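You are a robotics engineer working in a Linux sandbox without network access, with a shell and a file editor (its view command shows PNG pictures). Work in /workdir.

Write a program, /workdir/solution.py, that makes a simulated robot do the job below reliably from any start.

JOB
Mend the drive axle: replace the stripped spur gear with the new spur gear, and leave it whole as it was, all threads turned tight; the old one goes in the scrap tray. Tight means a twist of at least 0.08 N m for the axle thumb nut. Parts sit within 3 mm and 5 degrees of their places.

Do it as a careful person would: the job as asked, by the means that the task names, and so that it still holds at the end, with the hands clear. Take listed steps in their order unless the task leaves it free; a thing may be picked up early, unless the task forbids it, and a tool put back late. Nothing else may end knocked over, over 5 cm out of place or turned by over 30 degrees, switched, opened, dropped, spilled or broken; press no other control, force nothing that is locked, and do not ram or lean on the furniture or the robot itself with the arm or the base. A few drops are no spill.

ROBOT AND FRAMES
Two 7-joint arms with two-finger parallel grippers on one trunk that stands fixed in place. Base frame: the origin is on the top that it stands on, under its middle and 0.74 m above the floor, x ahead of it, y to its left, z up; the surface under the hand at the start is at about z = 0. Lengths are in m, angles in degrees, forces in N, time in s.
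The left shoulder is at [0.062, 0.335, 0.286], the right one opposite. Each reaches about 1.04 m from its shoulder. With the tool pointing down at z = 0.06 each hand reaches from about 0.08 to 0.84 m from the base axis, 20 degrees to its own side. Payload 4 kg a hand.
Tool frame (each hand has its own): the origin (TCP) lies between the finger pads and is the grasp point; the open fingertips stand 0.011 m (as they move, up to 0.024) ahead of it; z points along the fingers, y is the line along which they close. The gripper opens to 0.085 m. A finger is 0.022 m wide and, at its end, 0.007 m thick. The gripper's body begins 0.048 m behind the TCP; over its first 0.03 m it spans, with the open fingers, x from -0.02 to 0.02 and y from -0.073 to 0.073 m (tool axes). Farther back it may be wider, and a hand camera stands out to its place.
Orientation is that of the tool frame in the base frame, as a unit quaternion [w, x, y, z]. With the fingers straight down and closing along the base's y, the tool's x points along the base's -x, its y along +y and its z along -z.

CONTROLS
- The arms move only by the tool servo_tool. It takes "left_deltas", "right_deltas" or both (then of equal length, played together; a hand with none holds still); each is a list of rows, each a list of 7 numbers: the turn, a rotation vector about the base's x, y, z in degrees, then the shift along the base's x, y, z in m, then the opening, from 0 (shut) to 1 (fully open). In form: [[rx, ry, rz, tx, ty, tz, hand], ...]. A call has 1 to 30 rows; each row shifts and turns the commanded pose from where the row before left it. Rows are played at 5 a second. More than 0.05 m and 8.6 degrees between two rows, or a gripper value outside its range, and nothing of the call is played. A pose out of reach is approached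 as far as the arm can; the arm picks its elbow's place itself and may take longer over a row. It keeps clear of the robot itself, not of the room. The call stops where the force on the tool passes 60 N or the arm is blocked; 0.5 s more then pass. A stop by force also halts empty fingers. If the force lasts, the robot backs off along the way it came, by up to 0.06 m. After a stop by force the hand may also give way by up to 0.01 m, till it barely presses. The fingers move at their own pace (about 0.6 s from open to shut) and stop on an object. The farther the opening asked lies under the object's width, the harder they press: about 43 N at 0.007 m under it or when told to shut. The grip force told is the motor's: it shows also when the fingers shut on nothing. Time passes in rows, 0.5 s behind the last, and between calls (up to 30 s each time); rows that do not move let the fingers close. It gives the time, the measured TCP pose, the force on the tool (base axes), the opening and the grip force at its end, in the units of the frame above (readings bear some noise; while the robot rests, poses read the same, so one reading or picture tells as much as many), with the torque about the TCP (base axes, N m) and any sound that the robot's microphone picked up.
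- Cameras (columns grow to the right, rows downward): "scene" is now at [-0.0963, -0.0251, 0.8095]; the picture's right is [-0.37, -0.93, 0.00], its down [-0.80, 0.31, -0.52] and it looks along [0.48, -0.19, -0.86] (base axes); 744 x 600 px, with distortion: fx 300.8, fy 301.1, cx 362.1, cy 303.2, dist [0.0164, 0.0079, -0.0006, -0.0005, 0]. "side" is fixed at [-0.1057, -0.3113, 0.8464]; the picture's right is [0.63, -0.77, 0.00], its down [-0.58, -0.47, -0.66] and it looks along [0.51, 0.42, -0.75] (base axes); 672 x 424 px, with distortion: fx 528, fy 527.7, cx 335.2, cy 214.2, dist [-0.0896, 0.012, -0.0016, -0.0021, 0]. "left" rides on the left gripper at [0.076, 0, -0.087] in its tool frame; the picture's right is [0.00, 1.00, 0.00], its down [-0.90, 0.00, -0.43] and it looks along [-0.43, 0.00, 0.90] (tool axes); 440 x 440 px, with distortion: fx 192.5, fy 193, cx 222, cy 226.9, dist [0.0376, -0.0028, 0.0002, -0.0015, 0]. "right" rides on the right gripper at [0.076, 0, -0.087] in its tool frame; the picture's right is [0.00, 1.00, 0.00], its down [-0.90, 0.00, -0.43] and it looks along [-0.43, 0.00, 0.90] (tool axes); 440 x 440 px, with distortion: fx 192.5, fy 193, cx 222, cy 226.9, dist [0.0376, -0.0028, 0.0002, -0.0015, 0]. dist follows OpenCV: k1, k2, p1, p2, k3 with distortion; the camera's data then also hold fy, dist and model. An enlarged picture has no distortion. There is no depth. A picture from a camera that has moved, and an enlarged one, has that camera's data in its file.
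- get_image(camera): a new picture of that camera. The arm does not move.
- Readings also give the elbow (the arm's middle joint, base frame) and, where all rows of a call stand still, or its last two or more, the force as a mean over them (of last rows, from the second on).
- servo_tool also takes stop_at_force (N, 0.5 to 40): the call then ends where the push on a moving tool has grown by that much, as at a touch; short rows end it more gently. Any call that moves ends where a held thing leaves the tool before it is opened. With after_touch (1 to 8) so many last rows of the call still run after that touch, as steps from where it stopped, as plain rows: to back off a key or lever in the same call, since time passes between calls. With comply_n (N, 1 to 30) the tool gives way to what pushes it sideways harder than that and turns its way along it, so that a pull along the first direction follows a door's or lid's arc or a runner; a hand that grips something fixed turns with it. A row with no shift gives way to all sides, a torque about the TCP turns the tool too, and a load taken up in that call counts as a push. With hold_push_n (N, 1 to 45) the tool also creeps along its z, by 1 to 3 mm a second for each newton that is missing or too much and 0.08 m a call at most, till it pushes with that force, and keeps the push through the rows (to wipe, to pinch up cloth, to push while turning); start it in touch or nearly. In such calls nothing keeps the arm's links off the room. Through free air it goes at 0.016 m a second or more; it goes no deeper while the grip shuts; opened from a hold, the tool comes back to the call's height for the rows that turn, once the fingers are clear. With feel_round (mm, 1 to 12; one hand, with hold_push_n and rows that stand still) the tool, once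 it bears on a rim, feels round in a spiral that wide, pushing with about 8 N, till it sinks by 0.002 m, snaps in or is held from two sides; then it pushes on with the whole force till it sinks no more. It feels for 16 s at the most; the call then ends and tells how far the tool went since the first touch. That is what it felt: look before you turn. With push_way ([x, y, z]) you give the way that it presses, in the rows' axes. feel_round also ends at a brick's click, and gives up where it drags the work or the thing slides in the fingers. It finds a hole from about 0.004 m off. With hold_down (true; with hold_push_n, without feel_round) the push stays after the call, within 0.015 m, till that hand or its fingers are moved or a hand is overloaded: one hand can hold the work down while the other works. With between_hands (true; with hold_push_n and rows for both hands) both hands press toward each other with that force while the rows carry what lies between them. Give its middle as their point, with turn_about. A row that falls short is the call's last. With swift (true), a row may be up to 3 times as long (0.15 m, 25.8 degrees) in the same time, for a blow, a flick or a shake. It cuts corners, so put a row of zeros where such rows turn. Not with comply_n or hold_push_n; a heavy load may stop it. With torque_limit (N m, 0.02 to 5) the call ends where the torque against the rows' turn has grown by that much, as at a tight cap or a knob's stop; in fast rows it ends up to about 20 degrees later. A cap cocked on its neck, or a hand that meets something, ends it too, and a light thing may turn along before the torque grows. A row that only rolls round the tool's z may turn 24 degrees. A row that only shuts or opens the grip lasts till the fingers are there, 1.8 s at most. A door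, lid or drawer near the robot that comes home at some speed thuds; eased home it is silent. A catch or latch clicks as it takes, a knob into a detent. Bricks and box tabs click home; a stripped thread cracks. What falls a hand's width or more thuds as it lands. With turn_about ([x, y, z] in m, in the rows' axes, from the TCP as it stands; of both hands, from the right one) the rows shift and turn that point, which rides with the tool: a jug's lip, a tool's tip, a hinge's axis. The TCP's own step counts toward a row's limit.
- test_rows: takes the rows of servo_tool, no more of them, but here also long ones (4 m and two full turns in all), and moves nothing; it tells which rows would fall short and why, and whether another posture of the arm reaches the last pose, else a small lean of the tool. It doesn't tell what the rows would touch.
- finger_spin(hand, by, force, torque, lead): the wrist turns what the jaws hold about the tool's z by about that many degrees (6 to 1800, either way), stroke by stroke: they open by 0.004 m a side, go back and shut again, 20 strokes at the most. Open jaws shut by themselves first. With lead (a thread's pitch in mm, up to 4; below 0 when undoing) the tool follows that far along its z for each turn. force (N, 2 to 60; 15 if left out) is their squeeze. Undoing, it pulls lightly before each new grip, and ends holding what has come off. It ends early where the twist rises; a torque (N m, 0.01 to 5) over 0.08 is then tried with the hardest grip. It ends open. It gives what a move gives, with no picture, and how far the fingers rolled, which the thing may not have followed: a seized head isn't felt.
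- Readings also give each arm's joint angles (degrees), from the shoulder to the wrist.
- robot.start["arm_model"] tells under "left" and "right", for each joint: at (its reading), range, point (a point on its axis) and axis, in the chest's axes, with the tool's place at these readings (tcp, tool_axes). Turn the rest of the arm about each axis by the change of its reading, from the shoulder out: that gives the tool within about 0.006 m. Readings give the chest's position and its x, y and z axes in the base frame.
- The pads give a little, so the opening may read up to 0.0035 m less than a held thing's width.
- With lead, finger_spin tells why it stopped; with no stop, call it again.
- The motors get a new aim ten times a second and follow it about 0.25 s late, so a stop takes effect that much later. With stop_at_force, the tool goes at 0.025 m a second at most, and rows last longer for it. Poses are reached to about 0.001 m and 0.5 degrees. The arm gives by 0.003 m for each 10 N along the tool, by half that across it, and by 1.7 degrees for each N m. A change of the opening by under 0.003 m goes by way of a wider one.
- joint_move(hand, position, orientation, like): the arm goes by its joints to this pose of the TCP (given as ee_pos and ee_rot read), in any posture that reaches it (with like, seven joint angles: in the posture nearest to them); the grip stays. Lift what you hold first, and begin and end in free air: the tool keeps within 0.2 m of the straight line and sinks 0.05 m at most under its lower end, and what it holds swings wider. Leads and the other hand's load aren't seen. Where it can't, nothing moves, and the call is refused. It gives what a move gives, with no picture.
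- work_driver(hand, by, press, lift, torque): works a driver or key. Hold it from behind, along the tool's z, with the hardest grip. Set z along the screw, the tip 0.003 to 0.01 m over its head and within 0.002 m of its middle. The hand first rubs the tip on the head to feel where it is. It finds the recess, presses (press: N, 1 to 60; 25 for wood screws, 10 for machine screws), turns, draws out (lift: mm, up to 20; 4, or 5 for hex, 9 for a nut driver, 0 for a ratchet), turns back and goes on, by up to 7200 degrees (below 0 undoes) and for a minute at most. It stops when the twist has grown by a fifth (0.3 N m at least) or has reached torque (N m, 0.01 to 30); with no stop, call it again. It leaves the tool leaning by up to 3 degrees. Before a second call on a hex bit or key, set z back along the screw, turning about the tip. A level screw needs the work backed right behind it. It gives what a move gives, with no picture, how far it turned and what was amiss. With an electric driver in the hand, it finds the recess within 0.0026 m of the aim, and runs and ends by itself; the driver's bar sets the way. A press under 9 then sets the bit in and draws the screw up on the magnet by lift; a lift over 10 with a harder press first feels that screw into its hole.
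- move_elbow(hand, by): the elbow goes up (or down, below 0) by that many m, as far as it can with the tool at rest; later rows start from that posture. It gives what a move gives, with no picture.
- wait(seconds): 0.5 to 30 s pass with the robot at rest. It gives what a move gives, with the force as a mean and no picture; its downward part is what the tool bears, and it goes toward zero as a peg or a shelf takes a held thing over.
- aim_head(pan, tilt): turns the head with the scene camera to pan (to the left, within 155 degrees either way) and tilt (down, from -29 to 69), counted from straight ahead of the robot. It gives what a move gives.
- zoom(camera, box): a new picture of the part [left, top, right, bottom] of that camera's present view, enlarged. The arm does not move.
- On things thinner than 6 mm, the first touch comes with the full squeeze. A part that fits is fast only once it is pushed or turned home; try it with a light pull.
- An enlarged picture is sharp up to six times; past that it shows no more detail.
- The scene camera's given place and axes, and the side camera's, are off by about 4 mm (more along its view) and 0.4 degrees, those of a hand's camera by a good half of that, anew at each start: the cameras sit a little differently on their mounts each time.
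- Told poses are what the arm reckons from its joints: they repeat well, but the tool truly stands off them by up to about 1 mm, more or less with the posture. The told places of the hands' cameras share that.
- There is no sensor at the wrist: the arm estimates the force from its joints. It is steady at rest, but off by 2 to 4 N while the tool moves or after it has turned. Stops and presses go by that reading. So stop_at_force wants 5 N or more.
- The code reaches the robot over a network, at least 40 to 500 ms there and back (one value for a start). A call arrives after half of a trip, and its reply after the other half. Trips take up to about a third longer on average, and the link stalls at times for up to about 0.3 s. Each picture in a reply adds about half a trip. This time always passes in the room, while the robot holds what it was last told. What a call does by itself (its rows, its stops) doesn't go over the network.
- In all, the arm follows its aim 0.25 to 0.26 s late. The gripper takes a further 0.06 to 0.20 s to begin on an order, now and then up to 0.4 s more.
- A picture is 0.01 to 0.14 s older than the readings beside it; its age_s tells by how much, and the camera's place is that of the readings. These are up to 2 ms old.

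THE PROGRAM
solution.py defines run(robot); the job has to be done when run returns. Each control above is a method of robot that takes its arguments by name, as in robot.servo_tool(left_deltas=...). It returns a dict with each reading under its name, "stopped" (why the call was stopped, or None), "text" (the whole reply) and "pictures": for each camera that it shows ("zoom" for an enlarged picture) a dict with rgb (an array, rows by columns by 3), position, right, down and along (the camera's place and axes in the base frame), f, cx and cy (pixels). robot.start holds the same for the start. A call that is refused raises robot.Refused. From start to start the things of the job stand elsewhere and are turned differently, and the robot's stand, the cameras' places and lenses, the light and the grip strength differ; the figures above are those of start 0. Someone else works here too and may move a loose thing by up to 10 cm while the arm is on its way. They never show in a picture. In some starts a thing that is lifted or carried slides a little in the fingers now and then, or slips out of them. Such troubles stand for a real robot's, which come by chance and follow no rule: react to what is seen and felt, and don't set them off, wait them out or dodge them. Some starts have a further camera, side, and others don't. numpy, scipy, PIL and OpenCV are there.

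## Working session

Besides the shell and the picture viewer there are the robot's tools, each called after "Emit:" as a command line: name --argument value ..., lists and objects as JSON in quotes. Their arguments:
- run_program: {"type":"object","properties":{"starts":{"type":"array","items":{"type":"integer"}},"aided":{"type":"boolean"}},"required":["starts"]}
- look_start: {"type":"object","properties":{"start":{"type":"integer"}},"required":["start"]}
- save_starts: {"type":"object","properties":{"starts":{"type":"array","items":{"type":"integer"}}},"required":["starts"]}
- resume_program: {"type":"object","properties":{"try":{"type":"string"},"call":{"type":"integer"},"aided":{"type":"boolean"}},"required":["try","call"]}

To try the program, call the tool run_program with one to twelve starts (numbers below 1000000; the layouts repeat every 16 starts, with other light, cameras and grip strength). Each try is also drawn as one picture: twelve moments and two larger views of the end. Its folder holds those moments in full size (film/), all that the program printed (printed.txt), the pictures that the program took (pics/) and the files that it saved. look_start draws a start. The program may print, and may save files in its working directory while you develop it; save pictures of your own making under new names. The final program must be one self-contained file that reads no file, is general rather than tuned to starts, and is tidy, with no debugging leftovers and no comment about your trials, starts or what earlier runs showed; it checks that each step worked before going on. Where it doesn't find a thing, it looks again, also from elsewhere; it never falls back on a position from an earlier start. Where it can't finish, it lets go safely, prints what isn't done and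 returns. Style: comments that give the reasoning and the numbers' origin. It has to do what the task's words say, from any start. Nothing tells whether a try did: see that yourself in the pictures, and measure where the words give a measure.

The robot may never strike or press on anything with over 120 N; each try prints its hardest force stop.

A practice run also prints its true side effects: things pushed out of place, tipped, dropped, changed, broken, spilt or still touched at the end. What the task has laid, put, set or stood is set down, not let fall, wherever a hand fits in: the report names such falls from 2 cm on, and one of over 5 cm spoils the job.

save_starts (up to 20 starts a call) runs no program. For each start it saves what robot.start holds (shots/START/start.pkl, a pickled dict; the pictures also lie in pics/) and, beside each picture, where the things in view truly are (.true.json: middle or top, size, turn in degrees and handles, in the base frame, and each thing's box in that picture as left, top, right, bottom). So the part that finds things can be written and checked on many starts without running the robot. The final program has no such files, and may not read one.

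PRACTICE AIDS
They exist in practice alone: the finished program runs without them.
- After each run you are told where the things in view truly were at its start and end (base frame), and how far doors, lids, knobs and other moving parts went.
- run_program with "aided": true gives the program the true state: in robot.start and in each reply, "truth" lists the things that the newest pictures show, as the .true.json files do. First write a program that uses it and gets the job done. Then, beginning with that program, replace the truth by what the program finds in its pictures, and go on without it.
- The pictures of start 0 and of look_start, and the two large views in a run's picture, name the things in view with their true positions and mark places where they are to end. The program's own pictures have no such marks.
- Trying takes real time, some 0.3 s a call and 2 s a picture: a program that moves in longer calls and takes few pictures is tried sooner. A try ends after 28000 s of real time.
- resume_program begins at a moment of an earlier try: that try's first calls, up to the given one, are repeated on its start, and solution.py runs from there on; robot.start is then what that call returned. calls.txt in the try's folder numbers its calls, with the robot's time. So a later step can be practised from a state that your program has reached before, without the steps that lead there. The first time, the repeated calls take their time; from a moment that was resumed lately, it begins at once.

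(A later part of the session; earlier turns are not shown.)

```bash
cd /workdir; cat src/30_arm.py src/40_bench.py
```

```text
# ---------------------------------------------------------------- the arm

WIDEST = 0.085
TRAVEL = 0.178  # at this height of the TCP all that it carries clears the axle's tip
SAG = 0.05  # a move by the joints may sink that far under its lower end


def attitude(yaw, lean=0.0):
    """Tool axes: fingers down and the camera's side facing yaw; a lean raises that side."""
    return turn(Z, yaw) @ np.diag([1.0, -1.0, -1.0]) @ turn(Y, lean)


class Arm:
    """One arm: its readings, the pose it was told to take, its moves and its camera."""

    def __init__(self, robot, side):
        self.robot, self.side, self.reply = robot, side, robot.start
        self.model = {key: np.array(value, float) for key, value in robot.start["arm_model"][side].items()}
        self.chest = Pose(np.array(robot.start["chest axes"]).T, np.array(robot.start["chest position"]))
        self.shoulder = self.chest.place(self.model["point"][0])
        self.sense = self.model["axis"][0, 2]  # the two arms count their joints in opposite senses
        self.lens = robot.start["pictures"][side]
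        self.camera = self.tool.inverse().then(camera_pose(self.lens))
        self.mount = np.zeros(6)
        self.aim, self.grip = self.tool, WIDEST

    def reading(self, name):
        return np.array(self.reply[f"{self.side}_{name}"], float)

    @property
    def tool(self):
        return Pose(Rotation.from_quat(np.roll(self.reading("ee_rot"), -1)).as_matrix(), self.reading("ee_pos"))

    @property
    def opening(self):
        return float(self.reading("opening"))

    @property
    def gripping(self):
        """The fingers are never told to shut fully, so they press only with something between them."""
        return self.reading("grasp_force") > 8 and self.opening > 4 * MM

    def look(self, point, radius):
        local = self.tool.then(self.camera).inverse().place(point)
        picture = enlarge(self.robot, self.side, self.lens, local, radius)
        tool = camera_pose(picture).then(self.camera.inverse())
        return View(picture, tool, self.opening).correct(self.mount)

    # Postures

    def links(self, joints):
        """The joints' points and axes, and the tool's pose, at these joint angles."""
        frame, points, axes = self.chest, [], []
        for axis, point, angle in zip(self.model["axis"], self.model["point"], joints - self.model["at"]):
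            points.append(frame.place(point))
            axes.append(frame.axes @ axis)
            swing = turn(axis, angle)
            frame = frame.then(Pose(swing, point - swing @ point))
        return np.array(points), np.array(axes), frame.then(Pose(self.model["tool_axes"].T, self.model["tcp"]))

    def outward(self, point):
        """The yaw at which the last joint stands in the middle of its range."""
        return heading(point - self.shoulder)

    def twist(self, pose):
        return wrap(heading(pose.axes[:, 1]) + 90 - self.outward(pose.origin))

    def posture(self, pose):
        """Joint angles for a pose with the elbow straight up, or None if it is out of reach so."""
        joints = np.array([self.sense * self.outward(pose.origin), 30, 0, 100, 0, 50, self.sense * self.twist(pose)])
        free = [0, 1, 3, 4, 5, 6]
        for _ in range(25):
            points, axes, tool = self.links(joints)
            error = np.r_[pose.origin - tool.origin, np.radians(rotvec(pose.axes @ tool.axes.T))]
            if np.abs(error).max() < MM:
                low, high = self.model["range"].T
                within = (joints > low + 5).all() and (joints < high - 5).all()
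                # A straight elbow or wrist would be singular.
                return joints if within and joints[3] > 25 and joints[5] > 15 else None
            jacobian = np.hstack([np.cross(axes, tool.origin - points), axes])[free].T
            step = np.degrees(np.linalg.solve(jacobian.T @ jacobian + 1e-4 * np.eye(6), jacobian.T @ error))
            joints[free] += step * min(1.0, 20 / np.abs(step).max())
        return None

    def take_posture(self, joints, pose=None):
        pose = pose or self.links(np.array(joints, float))[2]
        try:
            self.reply = self.robot.joint_move(
                hand=self.side, position=pose.origin.tolist(), like=[float(angle) for angle in joints],
                orientation=np.roll(Rotation.from_matrix(pose.axes).as_quat(), 1).tolist())
        except self.robot.Refused:
            return False
        self.aim = self.tool
        return not self.reply["stopped"]

    @property
    def parked(self):
        return self.aim.origin[2] > 0.6

    def park(self):
        """Raise the hand above the head: out of its view and of the other arm's way."""
        self.rise(TRAVEL + SAG)
        self.take_posture([self.sense * self.outward(self.aim.origin), 0, 0, 15, 0, 105, self.reading("joint angles")[6]])

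    # Moves

    def deltas(self, rows):
        return {f"{self.side}_deltas": [[*map(float, row), self.grip / WIDEST] for row in rows]}

    def play(self, rows, **options):
        self.reply = self.robot.servo_tool(**self.deltas(rows), **options)

    def rows(self, pose, step, degrees=8):
        """Equal rows, of at most this step and turn, that lead straight to a pose."""
        start = self.aim
        # The yaw is interpolated by itself, so that the wrist never turns through its stop.
        wound = self.sense * self.reading("joint angles")[6]
        yaws = [self.outward(start.origin) + wound + wrap(self.twist(start) - wound),
                self.outward(pose.origin) + self.twist(pose)]
        leans = [rotvec(attitude(yaw).T @ end.axes) for yaw, end in zip(yaws, (start, pose))]
        way = pose.origin - start.origin
        angle = abs(yaws[1] - yaws[0]) + np.linalg.norm(leans[1] - leans[0])
        count = max(1, math.ceil(np.linalg.norm(way) / step), math.ceil(angle / degrees))
        axes = [attitude(yaw) @ turn(lean)
                for yaw, lean in zip(np.linspace(*yaws, count + 1), np.linspace(*leans, count + 1))]
        return [[*rotvec(after @ before.T), *way / count] for before, after in zip(axes, axes[1:])]

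    def reaches(self, pose):
        """Whether the arm can go up, across and down to a pose without meeting itself or a stop."""
        above = pose.at_height(TRAVEL)
        if abs(self.twist(pose)) > 130 or any(self.posture(end) is None for end in (pose, above)):
            return False
        up = max(TRAVEL - self.aim.origin[2], 0) * Z
        rows = [[0, 0, 0, *up], *self.rows(above.shifted(-up), 0.1, 20), [0, 0, 0, *pose.origin - above.origin]]
        return "fall short" not in self.robot.test_rows(**self.deltas(rows))["text"]

    def move(self, pose, step=0.03, force=None):
        """Go straight to a pose.  With a force, stop at a touch and tell whether there was one."""
        rows, start, way = self.rows(pose, step), self.aim.origin, pose.origin - self.aim.origin
        for first in range(0, len(rows), 30):
            self.play(rows[first:first + 30], **({"stop_at_force": force} if force else {}))
            stopped = self.reply["stopped"] or ("out of reach" if "out of reach" in self.reply["text"] else None)
            if stopped and force and "force" in stopped:
                self.aim = Pose(pose.axes, start + way * (way @ (self.tool.origin - start)) / (way @ way + 1e-12))
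                return True
            if stopped:
                self.aim = self.tool
                raise Trouble(f"the arm did not get there ({stopped})")
        self.aim = pose
        return False

    def rest(self):
        """The arm creeps for a moment after a move, and a picture is older than its readings."""
        self.play([np.zeros(6)] * 2)

    def settle(self):
        """Take out what the joints' friction has left between the aim and the tool."""
        for _ in range(3):
            miss, skew = self.aim.origin - self.tool.origin, rotvec(self.aim.axes @ self.tool.axes.T)
            if np.abs(miss).max() < 0.35 * MM and np.abs(skew).max() < 0.5:
                return
            if np.linalg.norm(miss) > 0.02 or np.linalg.norm(skew) > 8:
                self.aim = self.tool
                raise Trouble("the arm is not where it was sent")
            self.play([0.8 * np.r_[skew, miss]] + [np.zeros(6)] * 2)

    def lower(self, z, force=7):
        """Sink to a height at 0.01 m/s, slowly enough to stop gently at a touch."""
        if self.move(self.aim.at_height(z), 2 * MM, force):
            return True
        held_back = self.tool.origin[2] > z + 2 * MM  # a touch in the last rows has not built up the force
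        if held_back:
            self.move(self.aim.at_height(self.tool.origin[2]))
        return held_back

    def rise(self, z=TRAVEL):
        if self.aim.origin[2] < z - MM:
            self.move(self.aim.at_height(z), 0.025)

    def travel(self, pose):
        """Go up and across to above a pose."""
        above = pose.at_height(max(pose.origin[2], TRAVEL))
        high = above.shifted(SAG * Z)
        joints = self.posture(high)
        if joints is not None and self.parked:
            self.take_posture(joints, high)
        self.rise()
        self.move(above)
        # The elbow drifts sideways as the hand turns; it is put back up when it has gone far.
        if joints is not None and np.abs(joints - self.reading("joint angles"))[:3].max() > 45:
            self.move(high)
            self.take_posture(joints, high)
            self.move(above)

    def fingers(self, opening):
        self.grip = float(np.clip(opening, 0, WIDEST))
        self.rest()

    def feel(self):
        """Let a held part that bears on a rim feel its way down."""
        self.play([np.zeros(6)] * 2, hold_push_n=12, feel_round=4, push_way=[0, 0, -1])
        self.aim = Pose(self.aim.axes, self.tool.origin)

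    def spin(self, degrees, **options):
        """Turn the nut between the fingers; tells why the turning stopped, if it did."""
        self.reply = self.robot.finger_spin(hand=self.side, by=degrees, **options)
        self.aim = Pose(attitude(heading(self.tool.axes[:, 0])), at(self.aim.origin, self.tool.origin[2]))
        self.grip = 0.0 if self.gripping else self.opening
        return self.reply["stopped"] or ""


# ---------------------------------------------------------------- the bench from above

CELL = 2 * MM
GRID = np.stack(np.meshgrid(np.arange(-0.1, 0.9, CELL), np.arange(-0.7, 0.7, CELL), [0.0], indexing="ij"), -1)[:, :, 0]
TRAY_SIZE = np.array([0.110, 0.100, 0.025])
TRAY_FLOOR = 0.004


def cells(points):
    index = np.round((np.asarray(points)[..., :2] - GRID[0, 0, :2]) / CELL).astype(int)
    return tuple(np.clip(index, 0, np.array(GRID.shape[:2]) - 1).T)


def distances(point):
    return np.linalg.norm((GRID - point)[..., :2], axis=-1)


def flatten(view, layer, z=0.0, outside=0.0):
    """A layer of a picture, laid out on the grid as if all that it shows were at height z."""
    pixels = np.clip(view.pixels(GRID + z * Z), -10, 2000).astype(np.float32)
    return cv2.remap(layer.astype(np.float32), pixels, None, cv2.INTER_LINEAR, borderValue=outside)


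def depth_in(mask):
    """For each cell of a mask, its distance from the mask's border."""
    return cv2.distanceTransform(mask.astype(np.uint8), cv2.DIST_L2, 5) * CELL


def drum(centre, radius, *levels):
    return np.array([at(centre, z) + radius * turn(Z, angle)[0] for z in levels for angle in range(0, 360, 30)])


def tray_corners(tray):
    return tray.place(np.array([(x, y, z) for x in (-0.5, 0.5) for y in (-0.5, 0.5) for z in (0, 1)]) * TRAY_SIZE)


def in_tray(tray, point, margin=0.0):
    return bool((np.abs(tray.inverse().place(point)) < TRAY_SIZE / 2 - margin)[:2].all())


def cover(view, solids):
    """The pixels that these solids (convex sets of points) take up."""
    mask = np.zeros(view.size[::-1], np.uint8)
    for solid in solids:
        cv2.fillConvexPoly(mask, cv2.convexHull(np.clip(view.pixels(solid), -5000, 5000).astype(np.int32)), 1)
    return mask


def spot_tray(view, *in_front):
    """The scrap tray is the one strongly green patch of its size; None if there is none."""
    red, green, blue = cv2.split(cv2.GaussianBlur(np.log(view.rgb.astype(np.float32) + 10), (0, 0), 1.5))
    greenness = green - (red + blue) / 2
    level = 0.7 * TRAY_SIZE[2]
    seen = flatten(view, 1 - cover(view, in_front), level) * view.shows(GRID + level * Z)
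    patch = seen * flatten(view, np.clip((greenness - np.median(greenness) - 0.18) / 0.1, 0, 1), level)
    offsets = np.stack([*np.mgrid[-50:51, -50:51] * CELL, np.zeros((101, 101))], -1)
    best = Fit(None, 0.15 if in_front else 0.35)
    for yaw in range(0, 180, 6):
        beyond = (np.abs(offsets @ turn(Z, yaw)) - TRAY_SIZE / 2)[..., :2].max(axis=-1)
        inside = np.interp(beyond, [-0.02, -0.012, -0.003, 0.003], [0.1, 1, 1, 0])  # things may lie in its middle
        border = 0.5 * (np.abs(beyond - 0.012) < 0.009)
        scores = (cv2.filter2D(patch, -1, 2 * inside - border) - cv2.filter2D(seen, -1, inside)) / inside.sum()
        cell = np.unravel_index(np.argmax(scores), scores.shape)
        if scores[cell] > best.match:
            best = Fit(Pose(turn(Z, yaw), GRID[cell]), scores[cell])
    LOG("tray", round(float(best.match), 2), best.pose and best.pose.origin / MM)
    return best.pose


@cache
def hand_points(opening):
    """Points on the underside of the fingers, the gripper, its camera and the wrist, in tool axes."""
    pad, tip = opening / 2, fingertip(opening)
    finger = [(pad, tip), (pad + 0.007, tip), (pad + 0.018, tip - 0.025), (pad + 0.03, tip - 0.04)]
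    points = [(x, side * y, z) for x in (-0.011, 0, 0.011) for side in (-1, 1) for y, z in finger]
    points += [(x, y, -0.048) for x in (-0.02, 0, 0.02) for y in np.linspace(-0.065, 0.065, 13)]
    points += [(x, y, -0.068) for x in (0.05, 0.065, 0.08, 0.097) for y in np.linspace(-0.025, 0.025, 5)]
    return np.vstack([points, drum(0 * X, 0.04, -0.078), drum(0 * X, 0.05, -0.12, -0.16, -0.2, -0.25), drum(0 * X, 0.11, -0.31)])


class Bench:
    """Where a wide picture shows bare bench, and how high all else may stand.

    The bench is plain, so it is the largest region without edges.  Of the rest only the
    outline is known; it is taken to rise from there as steeply as the leaning leaflet
    does.  Known solids are entered as they are, and what is hidden stays as it was before.
    """

    def __init__(self, view, solids, arms, before):
        limbs = []
        for arm in arms:
            joints, _, tool = arm.links(arm.reading("joint angles"))
            chain = [at(joints[0], 0.03), *joints, tool.origin, tool.place(arm.camera.origin * 1.25)]
            ends = [drum(end, 0.06, end[2] - 0.03, end[2] + 0.04) for end in chain]
            limbs += [np.vstack(pair) for pair in zip(ends, ends[1:])]
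        hidden = cover(view, solids + limbs)
        hidden = depth_in(flatten(view, hidden) < 0.5) < 0.008
        plain = flatten(view, cv2.GaussianBlur(view.strength, (0, 0), 1.5), outside=9.0) < max(view.grain, 0.02)
        regions, _ = ndimage.label(depth_in(plain & ~hidden) > 0.005)
        self.bare = regions == 1 + np.argmax(np.bincount(regions.ravel(), minlength=2)[1:])
        self.room = depth_in(self.bare)
        self.taken = np.where(hidden, before.taken if before else False, ~self.bare)
        self.free = np.where(hidden, before.free if before else False, self.bare)
        # The robot keeps its hands this far from its own trunk and the arms' columns.
        self.solids = solids + [drum(0 * X, 0.075, 0.25)] + [drum(arm.shoulder, 0.095, 0.25) for arm in arms]
        self.clear(0 * X, 0)

    def clear(self, centre, radius):
        """Work out the heights, leaving out what the hand is reaching for."""
        within = distances(centre) < radius
        self.free |= within
        self.taken &= ~within
        self.unknown = self.taken * 2.5 * np.maximum(depth_in(~self.free) - 0.005, 0)
        heights = self.unknown.astype(np.float32)
        for solid in sorted(self.solids, key=lambda solid: solid[:, 2].max()):
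            outline = cv2.convexHull(np.stack(cells(solid)[::-1], 1).astype(np.int32))
            cv2.fillConvexPoly(heights, outline, float(solid[:, 2].max()))
        heights[within] = 0
        self.heights = cv2.dilate(heights, cv2.getStructuringElement(cv2.MORPH_ELLIPSE, (5, 5)))

    def crowding(self, tool, opening, heights=None):
        """How deep the hand would reach into things at this pose."""
        points = tool.place(hand_points(round(opening, 3)))
        return max(0.0, float(((self.heights if heights is None else heights)[cells(points)] - points[:, 2]).max()))

    def bars(self, start, tool, opening):
        """Whether something tall stands in the way from a point across to above a pose."""
        way = [Pose(tool.axes, at(point, TRAVEL)) for point in np.linspace(start, tool.origin, 6)[2:]]
        return any(self.crowding(pose, opening, self.unknown) > 0.02 for pose in way)
```

```bash
cd /workdir; sed -n 1,340p src/50_job.py
```

```text
# ---------------------------------------------------------------- the job

# width: the opening that holds a part; waist: how high over its foot the pads bear;
# depth: how far the fingertips reach past that, which keeps them just off what lies beneath.
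Grip = namedtuple("Grip", "width waist depth")
# seat: the height of its foot on the axle; tilts: how it can lie once it has fallen over.
Part = namedtuple("Part", "name shape seat tilts grip")
NUT = Part("thumb nut", NUT_SHAPE, 0.1162, (90, 180), Grip(0.0173, 0.0067, 0.0057))
CONE = Part("thrust cone", CONE_SHAPE, 0.102, (90, 117, 180), Grip(0.0157, 0.006, 0.0016))
WHEEL = Part("foam wheel", WHEEL_SHAPE, 0.072, (90, 180), Grip(0.0517, 0.017, 0.010))
HUB = Part("drive hub", HUB_SHAPE, 0.060, (117, 180), Grip(0.0175, 0.0075, 0.003))
OLD_GEAR = Part("stripped gear", GEAR_SHAPE, 0.050, (22, 90), Grip(0.0477, 0.005, 0.004))
NEW_GEAR = OLD_GEAR._replace(name="new gear")
FLANGE = Grip(0.0277, 0.0015, 0.003)  # a fallen hub's flange would be in the way of any other grip

TIP = 0.126  # the top of the shaft
THREAD_START = 0.121  # the nut's foot rests here, over the shaft's plain end, before it is turned
PITCH = 0.8  # mm, an M5 thread
TIGHT = 0.16  # N m: twice what is asked, and less than makes the fingers slip round the nut
PALM = 0.048
WIDE = 0.38  # the head surveys the bench this far round the axle
HALF_FINGER = 0.011
RIGHTS_ITSELF = 30  # let go with no more tilt than this, each part drops onto its foot
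ON_SIDE = 85  # the tilt at which a part is laid down between two quarter turns
TWISTS = range(-120, 121, 15)
LEANS = (-40, -24, -12, 0, 12, 24, 40, 54)  # further than the outer two, camera or wrist would meet the bench
PLAY = 0.014  # the fingers open this much wider than a part


class Job:
    def __init__(self, robot):
        self.robot = robot
        self.arms = [Arm(robot, "left"), Arm(robot, "right")]
        self.arm = None
        self.head, self.head_error = robot.start["pictures"]["scene"], np.zeros(3)
        self.axle = self.tray = self.bench = self.lost_at = None
        self.centre = self.first_view = None  # where the head's wide pictures aim, and the first of them
        self.loose = {}  # where each part that is off the axle was last seen
        self.spins = {}  # how the holes of the gear and of the wheel stood on the axle
        self.held = self.hold = None  # the part in the hand, and its pose in the tool's axes
        self.square = False  # whether it sits well enough to go onto the shaft
        self.chosen, self.shunned = None, []  # the latest planned pose of the tool, and those that failed

    # Looking about

    def overview(self, point, radius):
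        local = camera_pose(self.head).inverse().place(point)
        view = View(enlarge(self.robot, "scene", self.head, local, radius))
        view.eye = view.eye + self.head_error
        return view

    def survey(self, *solids):
        view = self.overview(self.centre, WIDE)
        self.tray = spot_tray(view) or self.tray
        centre = self.axle.origin
        top = 0.062 if WHEEL in (self.held, *self.loose) else 0.108
        solids = [*solids, drum(centre, 0.064, 0, 0.004), drum(centre, 0.036, 0, 0.032),
                  drum(centre, 0.027, 0, top), drum(centre, 0.009, 0, TIP)]
        self.bench = Bench(view, solids + ([tray_corners(self.tray)] if self.tray else []), self.arms, self.bench)
        return view

    def view_from_above(self, point):
        """A wide picture with the hand's camera right over a point, or else from over the axle."""
        arm = self.arm
        ways = (attitude(arm.outward(point) + twist) for twist in (0, 60, -60, 110, -110))
        poses = (Pose(axes, at(point - axes @ arm.camera.origin, 0.22)) for axes in ways)
        arm.travel(next(filter(self.accessible, poses), self.over_axle(0.26)))
        return arm.look(at(point, 0), 0.24)

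    def accessible(self, tool, opening=WIDEST):
        if self.arm.parked:
            self.arm.travel(self.over_axle())
        return not self.bench.bars(self.arm.aim.origin, tool, opening) and self.arm.reaches(tool)

    def find_axle(self):
        for pan in (0, -40, 40):
            self.robot.aim_head(pan=pan, tilt=62)
            self.head = self.robot.get_image(camera="scene")["pictures"]["scene"]
            fits = scan(AXLE_SHAPE, self.overview(turn(Z, pan) @ X * 0.3, WIDE))
            if fits and fits[0].match > 0.65:
                return fits[0].pose
        raise Trouble("the axle is not to be seen")

    def prepare(self):
        """Find the axle, choose the arm, and gauge that hand's camera on the axle."""
        for arm in self.arms:
            arm.park()
        self.axle = self.find_axle()
        self.centre = self.axle.origin
        self.first_view = self.survey()
        # With the fingers down, an arm works well from 0.32 to 0.62 m off its shoulder.
        self.arm = min(self.arms, key=lambda arm: max(abs(apart(arm.shoulder, self.centre) - 0.47), 0.15))
        self.arm.travel(self.over_axle(0.22))
        self.calibrate()
        self.head_error = self.head_error + self.axle.origin - self.centre
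        self.first_view.eye = self.first_view.told.origin + self.head_error

    def over_axle(self, z=TRAVEL, twist=0.0):
        return Pose(attitude(self.arm.outward(self.axle.origin) + twist), at(self.axle.origin, z))

    def calibrate(self):
        """The axle stands still while the hand turns over it: that gives it and the camera's mount."""
        arm, views, seen = self.arm, [], []
        arm.fingers(WIDEST)
        arm.mount = np.zeros(6)
        mark = 0.11 * Z
        for z, twist, back in ((0.22, 0, 0), (TRAVEL, 0, 0.06), (0.16, 70, 0), (0.16, -70, 0), (0.16, 0, 0)):
            pose = self.over_axle(z, twist)
            arm.move(pose.shifted(-back * pose.axes[:, 0]))
            arm.rest()
            view = arm.look(self.axle.origin + mark, 0.045)
            fit = locate(AXLE_SHAPE, view, self.axle, 0.025, level=False)
            if fit.match < 0.4:
                raise Trouble("the hand's camera does not show the axle")
            views.append(view)
            seen.append(view.told.inverse().place(fit.pose.origin + mark))
            self.axle = fit.pose.at_height(0)
        spread = np.array([2, 2, 3, 0.3, 0.3, 0.3])

        def misses(x):
            found = [view.correct(x[:6]).eye + view.axes @ point for view, point in zip(views, seen)]
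            return np.r_[0.2 * x[:6] / spread, ((found - self.axle.origin - mark) / MM - at(x[6:], 0)).ravel()]

        first = np.r_[least_squares(misses, np.zeros(8)).x, 0]

        def place(x):
            for view in views:
                view.correct((first + x)[:6])
            return Pose(self.axle.axes @ turn(Z, x[8]), self.axle.origin + at((first + x)[6:8], 0) * MM)

        fit, x = refine(AXLE_SHAPE, views, place, [*spread, 3, 3, 5])
        if fit.match < 0.3:
            raise Trouble("the pictures of the axle do not agree")
        arm.mount = (first + x)[:6]
        last = locate(AXLE_SHAPE, views[-1], fit.pose, 2 * MM).pose
        self.axle = Pose(UPRIGHT, at(last.origin, 0))

    def on_axle(self, part):
        """The pose of a part on the shaft, at whatever height; None if it is not there."""
        arm = self.arm
        arm.travel(self.over_axle())
        arm.fingers(WIDEST)
        arm.rest()
        shape = stacked([(part.shape, part.seat)], [(SHAFT_SHAPE, 0)])
        view = arm.look(at(self.axle.origin, (part.seat + TIP + part.shape.height) / 2), part.shape.radius + 0.02)
        poses = [pose for lift in np.arange(0, TIP - part.seat, 2 * MM)
                 for pose in spins(shape, self.axle.at_height(lift), 5)]
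        pose = max(poses, key=lambda pose: view.sweep(shape, pose, 4)[0])
        fit = refine(shape, [view], lambda x: Pose(turn(Z, x[3]) @ pose.axes, pose.origin + x[:3] * MM),
                     [0.3, 0.3, 3, 5])[0]
        lift = self.lift_of(view, fit.pose.origin + (part.seat + part.shape.height) * Z) - part.seat - part.shape.height
        LOG("on_axle", part.name, round(fit.match, 2), (fit.pose.origin - self.axle.origin) / MM, round(lift / MM, 2))
        return Pose(fit.pose.axes, at(self.axle.origin, part.seat + lift)) if fit.match > 0.48 else None

    def lift_of(self, view, point):
        """The height at which the line of sight to a point passes the axle."""
        ray, gap = point - view.eye, self.axle.origin - view.eye
        return view.eye[2] + ray[2] * (ray[:2] @ gap[:2]) / (ray[:2] @ ray[:2])

    def views_about(self, point, first=None):
        """Wide pictures, one after the other: the head's, then the hand's from over several places."""
        if first is None:
            self.arm.park()
        yield first or self.survey()
        yield self.view_from_above(point)
        for bearing in (0, 90, 270, 180):
            way = turn(Z, heading(self.axle.origin) + bearing) @ X
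            yield self.view_from_above(self.axle.origin + way * (0.15 if bearing % 180 else 0.04))

    def floor_at(self, point):
        return at(point, TRAY_FLOOR if self.tray and in_tray(self.tray, point) else 0)

    def sightings(self, part, first=None):
        """The places on the bench where wide pictures seem to show a part, as they turn up.

        A standing part is known by its edges.  One that has fallen over is just a patch of its
        size and colour; the head's picture tells which patches are new since the start.
        """
        last = at(self.loose.get(part, self.lost_at or self.axle).origin, 0)
        shape = from_afar(part)
        taken = [middle_of(other.shape, pose) for other, pose in self.loose.items() if other is not part]
        for view in self.views_about(last, first):
            def possible(pose):
                free = all(apart(pose.origin, point) > 0.012 for point in taken)
                return (free and apart(pose.origin, self.axle.origin) > 0.025
                        and self.bench.unknown[cells(pose.origin)] < 0.1 and has_colour(part, view, pose))

            def likely(pose):  # further off lie the small parts of other jobs
                return possible(pose) and (shape.radius > 0.01 or apart(pose.origin, self.axle.origin) < 0.28)

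            standing = [pose for pose, match in scan(shape, view, likely) if match > 0.7]
            fallen = (filter(possible, patches(shape, view, view.marks(self.first_view))) if view.tool is None
                      else filter(likely, patches(shape, view, view.marks())))
            for pose in standing[:2] + sorted(fallen, key=lambda pose: apart(pose.origin, last))[:4]:
                if possible(pose):
                    LOG("sighted", part.name, (pose.origin / MM).round(), len(standing))
                    taken.append(pose.origin)
                    yield pose
        raise Trouble(f"the {part.name} is not to be seen")

    def find_tray(self, first):
        for view in self.views_about(self.tray.origin if self.tray else self.axle.origin, first):
            tray = spot_tray(view)
            if tray:
                self.tray = tray
                return
        raise Trouble("the scrap tray is not to be seen")

    def take_stock(self):
        """Nothing is taken apart before the new gear and the tray are known to be there."""
        self.find_tray(self.first_view)
        self.loose[NEW_GEAR] = next(self.sightings(NEW_GEAR, self.first_view))

    def study(self, part, poses):
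        """Which of these poses, and just where, a close look shows a part in; None if in none."""
        shape = from_afar(part)
        self.arm.rest()
        view = self.arm.look(middle_of(shape, poses[0]), shape.radius + 0.022)
        best = {}
        for pose, _ in slide_to_match(shape, view, poses, 0.015):
            best.setdefault(round(tilt_of(pose.axes)), []).append(pose)
        fits = [locate(part.shape, view, pose, 3 * MM, lean=3 if tilt % 90 else 0.01)
                for tilt, ranked in best.items() for pose in ranked[:3 if tilt % 180 else 1]]
        LOG("pick", part.name, [(round(f.match, 2), round(tilt_of(f.pose.axes)), round(heading(f.pose.axes[:, 2]))) for f in fits])
        # The ends of a part on its side look much alike; if it was laid so, that settles a close decision.
        laid = at(self.loose[part].axes[:, 2], 0) if part in self.loose else 0 * X
        fit = max(fits, key=lambda fit: fit.match + 0.04 * laid @ fit.pose.axes[:, 2])
        return fit.pose if fit.match > 0.48 else None

    # Gripping

    def choose(self, plans, opening):
        """The first pose of the cheapest plan (cost, tool poses) that has room and is within reach."""
        arm, known = self.arm, {}

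        def cost(tool):
            crowding = self.bench.crowding(tool, opening) / MM
            failed = sum(apart(tool.origin, other.origin) < 0.02 and swing(tool, other) < 25 for other in self.shunned)
            return crowding + 4 * max(crowding - 8, 0) + (arm.twist(tool) / 60) ** 2 + 6 * failed

        def possible(tool):
            if id(tool) not in known:
                known[id(tool)] = self.accessible(tool, opening)
            return known[id(tool)]

        costs = {id(tool): tool for _, tools in plans for tool in tools}
        costs = {key: cost(tool) for key, tool in costs.items()}
        for _, tools in sorted(plans, key=lambda plan: plan[0] + sum(costs[id(tool)] for tool in plan[1])):
            if all(map(possible, tools)):
                LOG("choose", round(_, 1), [(round(arm.twist(t)), round(lean_of(t.axes[2])), round(self.bench.crowding(t, opening) / MM, 1)) for t in tools], len(known))
                self.chosen = tools[0]
                return tools[0]
        raise OutOfReach("the place is out of reach")

    def descend(self, tool):
        """Down through free air; a hand that leans or has little room goes by feel."""
        if tilt_of(tool.axes) > 150 and not self.bench.crowding(tool, self.arm.opening):
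            self.arm.move(tool, 0.025)
        elif self.arm.move(tool, 5 * MM, 12):
            raise Trouble("something is in the hand's way")

    def reach_down(self, tool, clear):
        """Down to a pose: briskly till clear above it, then feeling the way."""
        arm = self.arm
        self.descend(tool.shifted(clear * Z))
        arm.settle()
        if arm.lower(tool.origin[2]) and arm.aim.origin[2] > tool.origin[2] + 4 * MM:
            raise Trouble("something is in the fingers' way")

    def grip(self, part, pose, grip):
        self.arm.fingers(grip.width - 0.01)
        if abs(self.arm.opening - grip.width) > 3 * MM:
            raise Trouble(f"the fingers missed the {part.name}")
        self.held, self.hold = part, self.arm.tool.inverse().then(pose)
        self.square = tilt_of(self.hold.axes) > 172
        self.loose.pop(part, None)

    def carried(self):
        return self.arm.tool.then(self.hold)

    def check_hold(self):
        """See how the part now sits in the fingers; it may have slid."""
        arm, shape = self.arm, self.held.shape
        if not arm.gripping:
            raise Trouble(f"the {self.held.name} slipped out")
        view = arm.look(middle_of(shape, self.carried()), shape.radius + 0.014)
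        expected = view.tool.then(self.hold)
        fit, leaning = (locate(shape, view, expected, 8 * MM, False, lean) for lean in (0.01, 4))
        # A single picture tells a lean to about 2 degrees only; less than that is left alone.
        if tilt_of(expected.axes.T @ leaning.pose.axes) > 2.5 and leaning.match > fit.match:
            fit = leaning
        LOG("hold", self.held.name, round(fit.match, 2), view.tool.inverse().then(fit.pose).origin / MM, "was", self.hold.origin / MM, "axis", np.degrees((view.tool.axes.T @ leaning.pose.axes)[:2, 2]), fit is leaning)
        seen = fit.match > 0.35
        if seen:
            self.hold = view.tool.inverse().then(fit.pose)
        self.square = seen and tilt_of(self.hold.axes) > 168

    def release(self):
        """The fingers open a little first: a part that has yet to settle is guided between them."""
        width = self.arm.opening
        for play in (4 * MM, PLAY):
            self.arm.fingers(width + play)
        self.held = None
        self.arm.rise()

    def pull_off(self, part, pose):
        """Draw a part up and off the shaft."""
        arm = self.arm
        self.spins.setdefault(part.shape, heading(pose.axes[:, 0]))
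        if part is NUT:
            self.unscrew(pose)
        else:
            tool = self.gear_grasp(part, pose) if part.shape is GEAR_SHAPE else grasp(part.grip, pose, arm.outward(pose.origin))
            arm.fingers(part.grip.width + PLAY)
            arm.travel(tool)
            self.reach_down(tool, part.shape.height + 4 * MM)
            arm.settle()
            self.grip(part, pose, part.grip)
        if arm.move(arm.aim.shifted(max(TIP + 8 * MM - self.carried().origin[2], MM) * Z), 5 * MM, 25):
            raise Trouble(f"the {part.name} sticks on the axle")

    def gear_grasp(self, part, pose):
        """Upright, the palm would meet the shaft before the fingers were round the gear.

        Leaning by 24 degrees, it passes 0.01 m beside it.  The same lean must do in the tray.
        """
        self.survey()
        self.bench.clear(pose.origin, 0.05)
        self.bench.clear(self.tray.origin, 0.05)
        plans = []
        for lean in (24, -24):
            here = [grasp(part.grip, pose, self.arm.outward(pose.origin) + twist, lean) for twist in TWISTS]
            there = self.tray_plans(part, here[0].inverse().then(pose))
            plans += [(cost + (lean < 0), [first, second]) for first in here for cost, [second] in there]
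        return self.choose(plans, part.grip.width + PLAY)

    def bench_grasp(self, part, pose):
        """The grip and the tool's pose for a loose part: one that lets it be stood up, if need be."""
```

```bash
cd /workdir; sed -n 341,700p src/50_job.py
```

```text
        tilt = tilt_of(pose.axes)
        grip = FLANGE if part is HUB and tilt > 45 else part.grip
        floor = self.floor_at(pose.origin)[2] + (grip.waist - grip.depth if tilt < 5 else MM)
        yaws = [self.arm.outward(pose.origin) + twist for twist in TWISTS]
        if 5 < tilt < 175:
            yaws = [heading(pose.axes[:, 2]), heading(-pose.axes[:, 2])]
        plans = []
        for yaw in yaws:
            for lean in LEANS:
                tool = grasp(grip, pose, yaw, lean, floor)
                needed = lean_of(pose.axes[:, 2] @ tool.axes)
                short = abs(needed - np.clip(needed, LEANS[0], LEANS[-1]))
                cost = short / 3 if short <= RIGHTS_ITSELF else 25 + max(short - 90, 0)
                cost += 15 * (abs(needed) > 5)  # it would have to be set down and gripped anew
                plans.append((cost + (abs(lean) + abs(needed)) / 6 + (lean / 40) ** 2, [tool]))
        return grip, self.choose(plans, grip.width + PLAY)

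    def pick_up(self, part, pose):
        """Take a part from the bench, looking again at each stage in case it has been moved."""
        arm, shape = self.arm, part.shape
        place = self.floor_at(middle_of(shape, pose))
        self.survey(pose.place(shape.hull))
        self.bench.clear(place, shape.radius + 0.01)
        try:
            _, above = self.bench_grasp(part, Pose(UPRIGHT, place))
        except OutOfReach:
            return False
        arm.fingers(part.grip.width + 2 * PLAY)
        arm.travel(above)
        self.descend(above.shifted((0.045 + shape.radius) * Z))
        pose = self.study(part, rests(part, place))
        if pose is None:
            return False
        self.loose[part] = pose
        grip, tool = self.bench_grasp(part, pose)
        arm.fingers(grip.width + PLAY)
        if swing(tool, above) > 20:
            arm.travel(tool)
        clear = np.ptp(pose.place(shape.hull)[:, 2]) + 4 * MM
        self.descend(tool.shifted(clear * Z))
        seen = self.study(part, [pose])
        if seen is None:
            return False
        self.reach_down(tool.shifted(at(middle_of(shape, seen) - middle_of(shape, pose), 0)), clear)
        self.grip(part, seen, grip)
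        arm.move(arm.aim.shifted(0.015 * Z), 0.01)
        return True

    def fetch(self, part):
        """Get a part into the hand from wherever it is."""
        if self.held is part or (part in self.loose and self.pick_up(part, self.loose[part])):
            return
        pose = None if part in self.loose else self.on_axle(part)
        if pose:
            return self.pull_off(part, pose)
        for pose in self.sightings(part):
            if self.pick_up(part, pose):
                return

    # Putting

    def standing_lean(self):
        """The tool's lean at which the held part is upright."""
        return lean_of(self.hold.axes[:, 2])

    def laying(self, part, hold, point, twist, lean):
        """The tool's pose at which a part so held, or a finger beside it, comes to bear at a point."""
        axes = attitude(self.arm.outward(point) + twist, lean)
        tool = resting(part.shape, axes @ hold.axes, point).then(hold.inverse())
        corner = tool.origin[2] + fingertip(part.grip.width) * axes[2, 2] - HALF_FINGER * abs(axes[2, 0])
        return tool.shifted(max(point[2] - corner, 0) * Z)

    def set_down(self, tool):
        """Lower the held part till it bears, and only then let go."""
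        arm, part = self.arm, self.held
        self.descend(tool.shifted(0.036 * Z))
        if not arm.lower(tool.origin[2] - 0.012) or arm.aim.origin[2] > tool.origin[2] + 0.012:
            raise Trouble(f"the {part.name} does not come to rest")
        if not arm.gripping:
            raise Trouble(f"the {part.name} slipped out")
        self.loose[part] = self.carried()
        self.release()

    def free_spots(self, radius, count):
        """Places on bare bench, near the axle but clear of all that is tall, each with its cost."""
        self.survey()
        bench = self.bench
        cost = 30 * (distances(self.axle.origin) + 30 * np.maximum(radius + 0.035 - bench.room, 0)
                     + 4 * np.maximum(0.09 - depth_in(bench.heights < 0.1), 0)
                     + 15 * np.maximum(np.abs(distances(self.arm.shoulder) - 0.48) - 0.14, 0))
        for _ in range(count):
            cell = np.unravel_index(np.argmin(cost), cost.shape)
            yield cost[cell], GRID[cell]
            cost[distances(GRID[cell]) < 0.04] = np.inf

    def set_aside(self, part):
        """Stand a part on the bench.  One that cannot be turned that far at once is laid on its side."""
        self.fetch(part)
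        self.check_hold()
        needed = self.standing_lean()
        on_side = abs(needed - np.clip(needed, LEANS[0], LEANS[-1])) > RIGHTS_ITSELF + 5
        lean = np.clip(needed - on_side * math.copysign(ON_SIDE, needed), LEANS[0], LEANS[-1])
        plans = []
        for cost, spot in self.free_spots(part.shape.radius, 4 if self.square else 14):
            for twist in TWISTS:
                tool = self.laying(part, self.hold, spot, twist, lean)
                plans.append((cost + 20 * on_side, [tool]))
                if on_side:  # it should point where the hand has room to lean over it next
                    laid = tool.then(self.hold)
                    plans += [(cost, [tool, grasp(part.grip, laid, heading(way * laid.axes[:, 2]), -40 * way, MM)])
                              for way in (1, -1)]
        tool = self.choose(plans, self.arm.opening + PLAY)
        self.arm.travel(tool)
        self.set_down(tool)

    def tray_plans(self, part, hold):
        """Flat and in the middle is best, but close to the shoulder the arm needs some leeway."""
        middle = at(self.tray.origin, TRAY_FLOOR)
        out = turn(Z, self.arm.outward(middle)) @ X * MM
        return [(abs(off) + shift / 3, [self.laying(part, hold, middle + shift * out, twist, lean_of(hold.axes[:, 2]) + off)])
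                for twist in TWISTS for off in (0, -10, 10, -20, 20) for shift in (0, 12)]

    def scrap(self, part):
        """Lay a part in the middle of the scrap tray, unless it lies there already."""
        arm = self.arm
        if part in self.loose and self.scrapped():
            return
        self.fetch(part)
        self.check_hold()
        self.find_tray(self.survey())
        self.bench.clear(self.tray.origin, 0.05)
        tool = self.choose(self.tray_plans(part, self.hold), arm.opening + PLAY)
        arm.travel(tool)
        arm.rest()
        tray = spot_tray(arm.look(self.tray.origin, 0.18), self.carried().place(part.shape.hull))
        if tray is None:
            raise Trouble("the scrap tray is no longer there")
        tool, self.tray = tool.shifted(tray.origin - self.tray.origin), tray
        arm.travel(tool)
        self.set_down(tool)
        if not self.scrapped():
            raise Trouble(f"the {part.name} does not lie in the tray")

    def scrapped(self):
        self.find_tray(self.view_from_above(self.tray.origin))
        fit = locate(FAR_GEAR_SHAPE, self.arm.look(self.tray.origin, 0.08), self.tray.at_height(TRAY_FLOOR), 0.04)
        LOG("scrapped", round(fit.match, 2), self.tray.inverse().place(fit.pose.origin) / MM)
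        return fit.match > 0.45 and in_tray(self.tray, fit.pose.origin, 0.018)

    def presenting(self, foot):
        """The tool's pose that has the held part upright at a point, with its holes as they were."""
        axes = attitude(self.arm.outward(foot), self.standing_lean())
        shape = self.held.shape
        if shape.period:
            axes = turn(Z, wrap(self.spins[shape] - heading(axes @ self.hold.axes[:, 0]), shape.period)) @ axes
        return Pose(axes, foot - axes @ self.hold.origin)

    def slide_on(self, level):
        """Lower the held part over the shaft till its foot is at this level."""
        arm, part = self.arm, self.held
        start = at(self.axle.origin, TIP + 8 * MM)
        arm.travel(self.presenting(start))
        for _ in range(2):
            self.check_hold()
            if not self.square:
                raise Trouble(f"the {part.name} sits askew in the fingers")
            arm.move(self.presenting(start), 0.01)
            arm.settle()
        # The palm must stay over the shaft's tip, so a gear slides the last few millimetres alone.
        lowest = TIP - PALM + 1.5 * MM
        for _ in range(5):
            arm.lower(max(lowest, arm.tool.origin[2] + level - 6 * MM - self.carried().origin[2]))
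            self.check_hold()
            LOG("slide_on", part.name, round((self.carried().origin[2] - level) / MM, 1), (self.carried().origin - self.axle.origin)[:2] / MM)
            if self.carried().origin[2] < level + 2.5 * MM or arm.tool.origin[2] < lowest + 1.5 * MM:
                return
            arm.feel()
        raise Trouble(f"the {part.name} does not go onto the axle")

    def seated(self, part, level):
        pose = self.on_axle(part)
        return pose is not None and pose.origin[2] < level + 2.5 * MM

    def mount(self, part):
        """Put a part on the axle, and see that it sits at its height."""
        level = THREAD_START if part is NUT else part.seat
        if self.held or part in self.loose or not self.seated(part, level):
            for _ in range(6):
                self.fetch(part)
                if self.square:
                    break
                self.set_aside(part)
            else:
                raise Trouble(f"the {part.name} cannot be stood up")
            self.slide_on(level)
            self.release()
            if not self.seated(part, level):
                raise Trouble(f"the {part.name} is not seated")
        if part is NUT:
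            self.screw_on()

    # The thread

    def reach_nut(self, pose, twist):
        """Set the open fingers round the nut, with the wrist turned back by half a stroke."""
        if pose is None:
            raise Trouble("the nut is not on the axle")
        self.arm.fingers(NUT.grip.width + PLAY)
        self.reach_down(grasp(NUT.grip, pose, self.arm.outward(pose.origin) + twist), NUT_SHAPE.height + 3 * MM)
        self.arm.settle()

    def unscrew(self, pose):
        """Turn the nut (it has about six turns of thread) till it comes away in the fingers."""
        arm = self.arm
        for _ in range(8):
            self.reach_nut(pose, -60)
            hold = arm.tool.inverse().then(pose)
            if "come off" in arm.spin(-900, lead=-PITCH, force=25):
                return self.grip(NUT, arm.tool.then(hold), NUT.grip)
            pose = self.on_axle(NUT)
        raise Trouble("the nut does not come off")

    def screw_on(self):
        """Run the nut down.  It is tight once it sits at its height and twice resists the torque."""
        pose, resisted = self.on_axle(NUT), 0
        for _ in range(9):
            self.reach_nut(pose, 60)
            stopped = self.arm.spin(90 if resisted else 900, lead=PITCH, force=20, torque=TIGHT)
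            resisted = resisted + 1 if "torque" in stopped else 0
            pose = self.on_axle(NUT)
            if resisted == 2:
                if pose is None or pose.origin[2] > NUT.seat + 1.5 * MM:
                    self.fetch(NUT)
                    raise Trouble("the nut jammed before it was home")
                return
        raise Trouble("the nut does not become tight")

    # The whole

    def recover(self):
        """Get clear after a trouble; a part that is still in the fingers stays there."""
        arm = self.arm
        if arm is None:
            return
        self.shunned += [self.chosen] if self.chosen else []
        arm.rest()
        if self.held and not arm.gripping:
            self.held, self.lost_at = None, arm.tool
        if self.held is None:
            arm.fingers(arm.opening + PLAY / 2)
        arm.rise()

    def persist(self, step, *parts):
        self.chosen, self.shunned = None, []
        for left in range(5, -1, -1):
            try:
                if left < 5:
                    self.recover()
                return step(*parts)
            except (Trouble, self.robot.Refused) as trouble:
                if not left:
                    raise
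                print(f"Trying again: {trouble}.")

    def steps(self):
        return [("find the axle", self.prepare), ("find the new gear and the scrap tray", self.take_stock),
                *((f"take off the {part.name}", self.set_aside, part) for part in (NUT, CONE, WHEEL, HUB)),
                ("lay the stripped gear in the scrap tray", self.scrap, OLD_GEAR),
                *((f"put on the {part.name}", self.mount, part) for part in (NEW_GEAR, HUB, WHEEL, CONE, NUT)),
                ("see that the stripped gear is still in the tray", self.scrap, OLD_GEAR)]

    def withdraw(self):
        if self.held:
            self.set_aside(self.held)
        if self.arm:
            self.recover()
            self.arm.rise(0.28)


def from_afar(part):
    return FAR_GEAR_SHAPE if part.shape is GEAR_SHAPE else part.shape


def lean_of(up):
    """The lean at which this direction, given in the tool's axes, points up."""
    return math.degrees(math.atan2(up[0], -up[2]))


def grasp(grip, pose, yaw, lean=0.0, floor=-1.0):
    """The tool's pose for gripping a part, with no corner of a finger under the height floor."""
    axes = attitude(yaw, lean)
    waist = pose.place(grip.waist * Z)
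    sine, cosine, room = abs(axes[2, 0]), -axes[2, 2], waist[2] - floor
    # Short of room, first reach less deep, then take the part nearer to the pads' low corner.
    depth = min(grip.depth, max((room - HALF_FINGER * sine) / cosine, 2.5 * MM))
    aside = np.clip(HALF_FINGER - (room - depth * cosine) / sine, 0, HALF_FINGER - 2 * MM) if lean else 0.0
    tips = waist + depth * axes[:, 2] + math.copysign(aside, lean) * axes[:, 0]
    tips[2] = max(tips[2], floor + HALF_FINGER * sine)
    return Pose(axes, tips - fingertip(grip.width) * axes[:, 2])


def rests(part, point):
    """The ways a part can lie at a point: upright, fallen over in any direction, or upside down."""
    ways = [pose.axes for pose in spins(part.shape, Pose(UPRIGHT, point), 5)]
    ways += [turn(Z, yaw) @ turn(Y, tilt) for tilt in part.tilts for yaw in range(0, 360, 15 if tilt < 180 else 360)]
    return [resting(part.shape, axes, point) for axes in ways]


def has_colour(part, view, pose):
    """Whether a wide picture has the part's colour there, judged against the bench's grey."""
    mask = cover(view, [pose.place(part.shape.hull)])
    if not mask.any():
        return False
    red, green, blue = (np.median(view.rgb[mask > 0], axis=0) + 5) / (np.median(view.rgb[::8, ::8], axis=(0, 1)) + 5)
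    if part is NUT:
        return red > 1.8 * max(green, blue)
    if part is HUB:
        return blue > 1.4 * green
    grey = max(red, green, blue) < 1.5 * min(red, green, blue)
    return {NEW_GEAR: grey and green > 0.7, OLD_GEAR: green < 0.7, WHEEL: blue < 0.5, CONE: grey}[part]


def run(robot):
    job = Job(robot)
    steps = job.steps()
    try:
        while steps:
            LOG("=====", steps[0][0])
            job.persist(*steps[0][1:])
            steps.pop(0)
        print("The axle is mended and the stripped gear lies in the scrap tray.")
    except (Trouble, robot.Refused) as trouble:
        print(f"Stopped, as {trouble}. Not done: {'; '.join(step[0] for step in steps)}.")
    try:
        job.persist(job.withdraw)
    except (Trouble, robot.Refused) as trouble:
        print(f"The hand is not clear, as {trouble}.")
```

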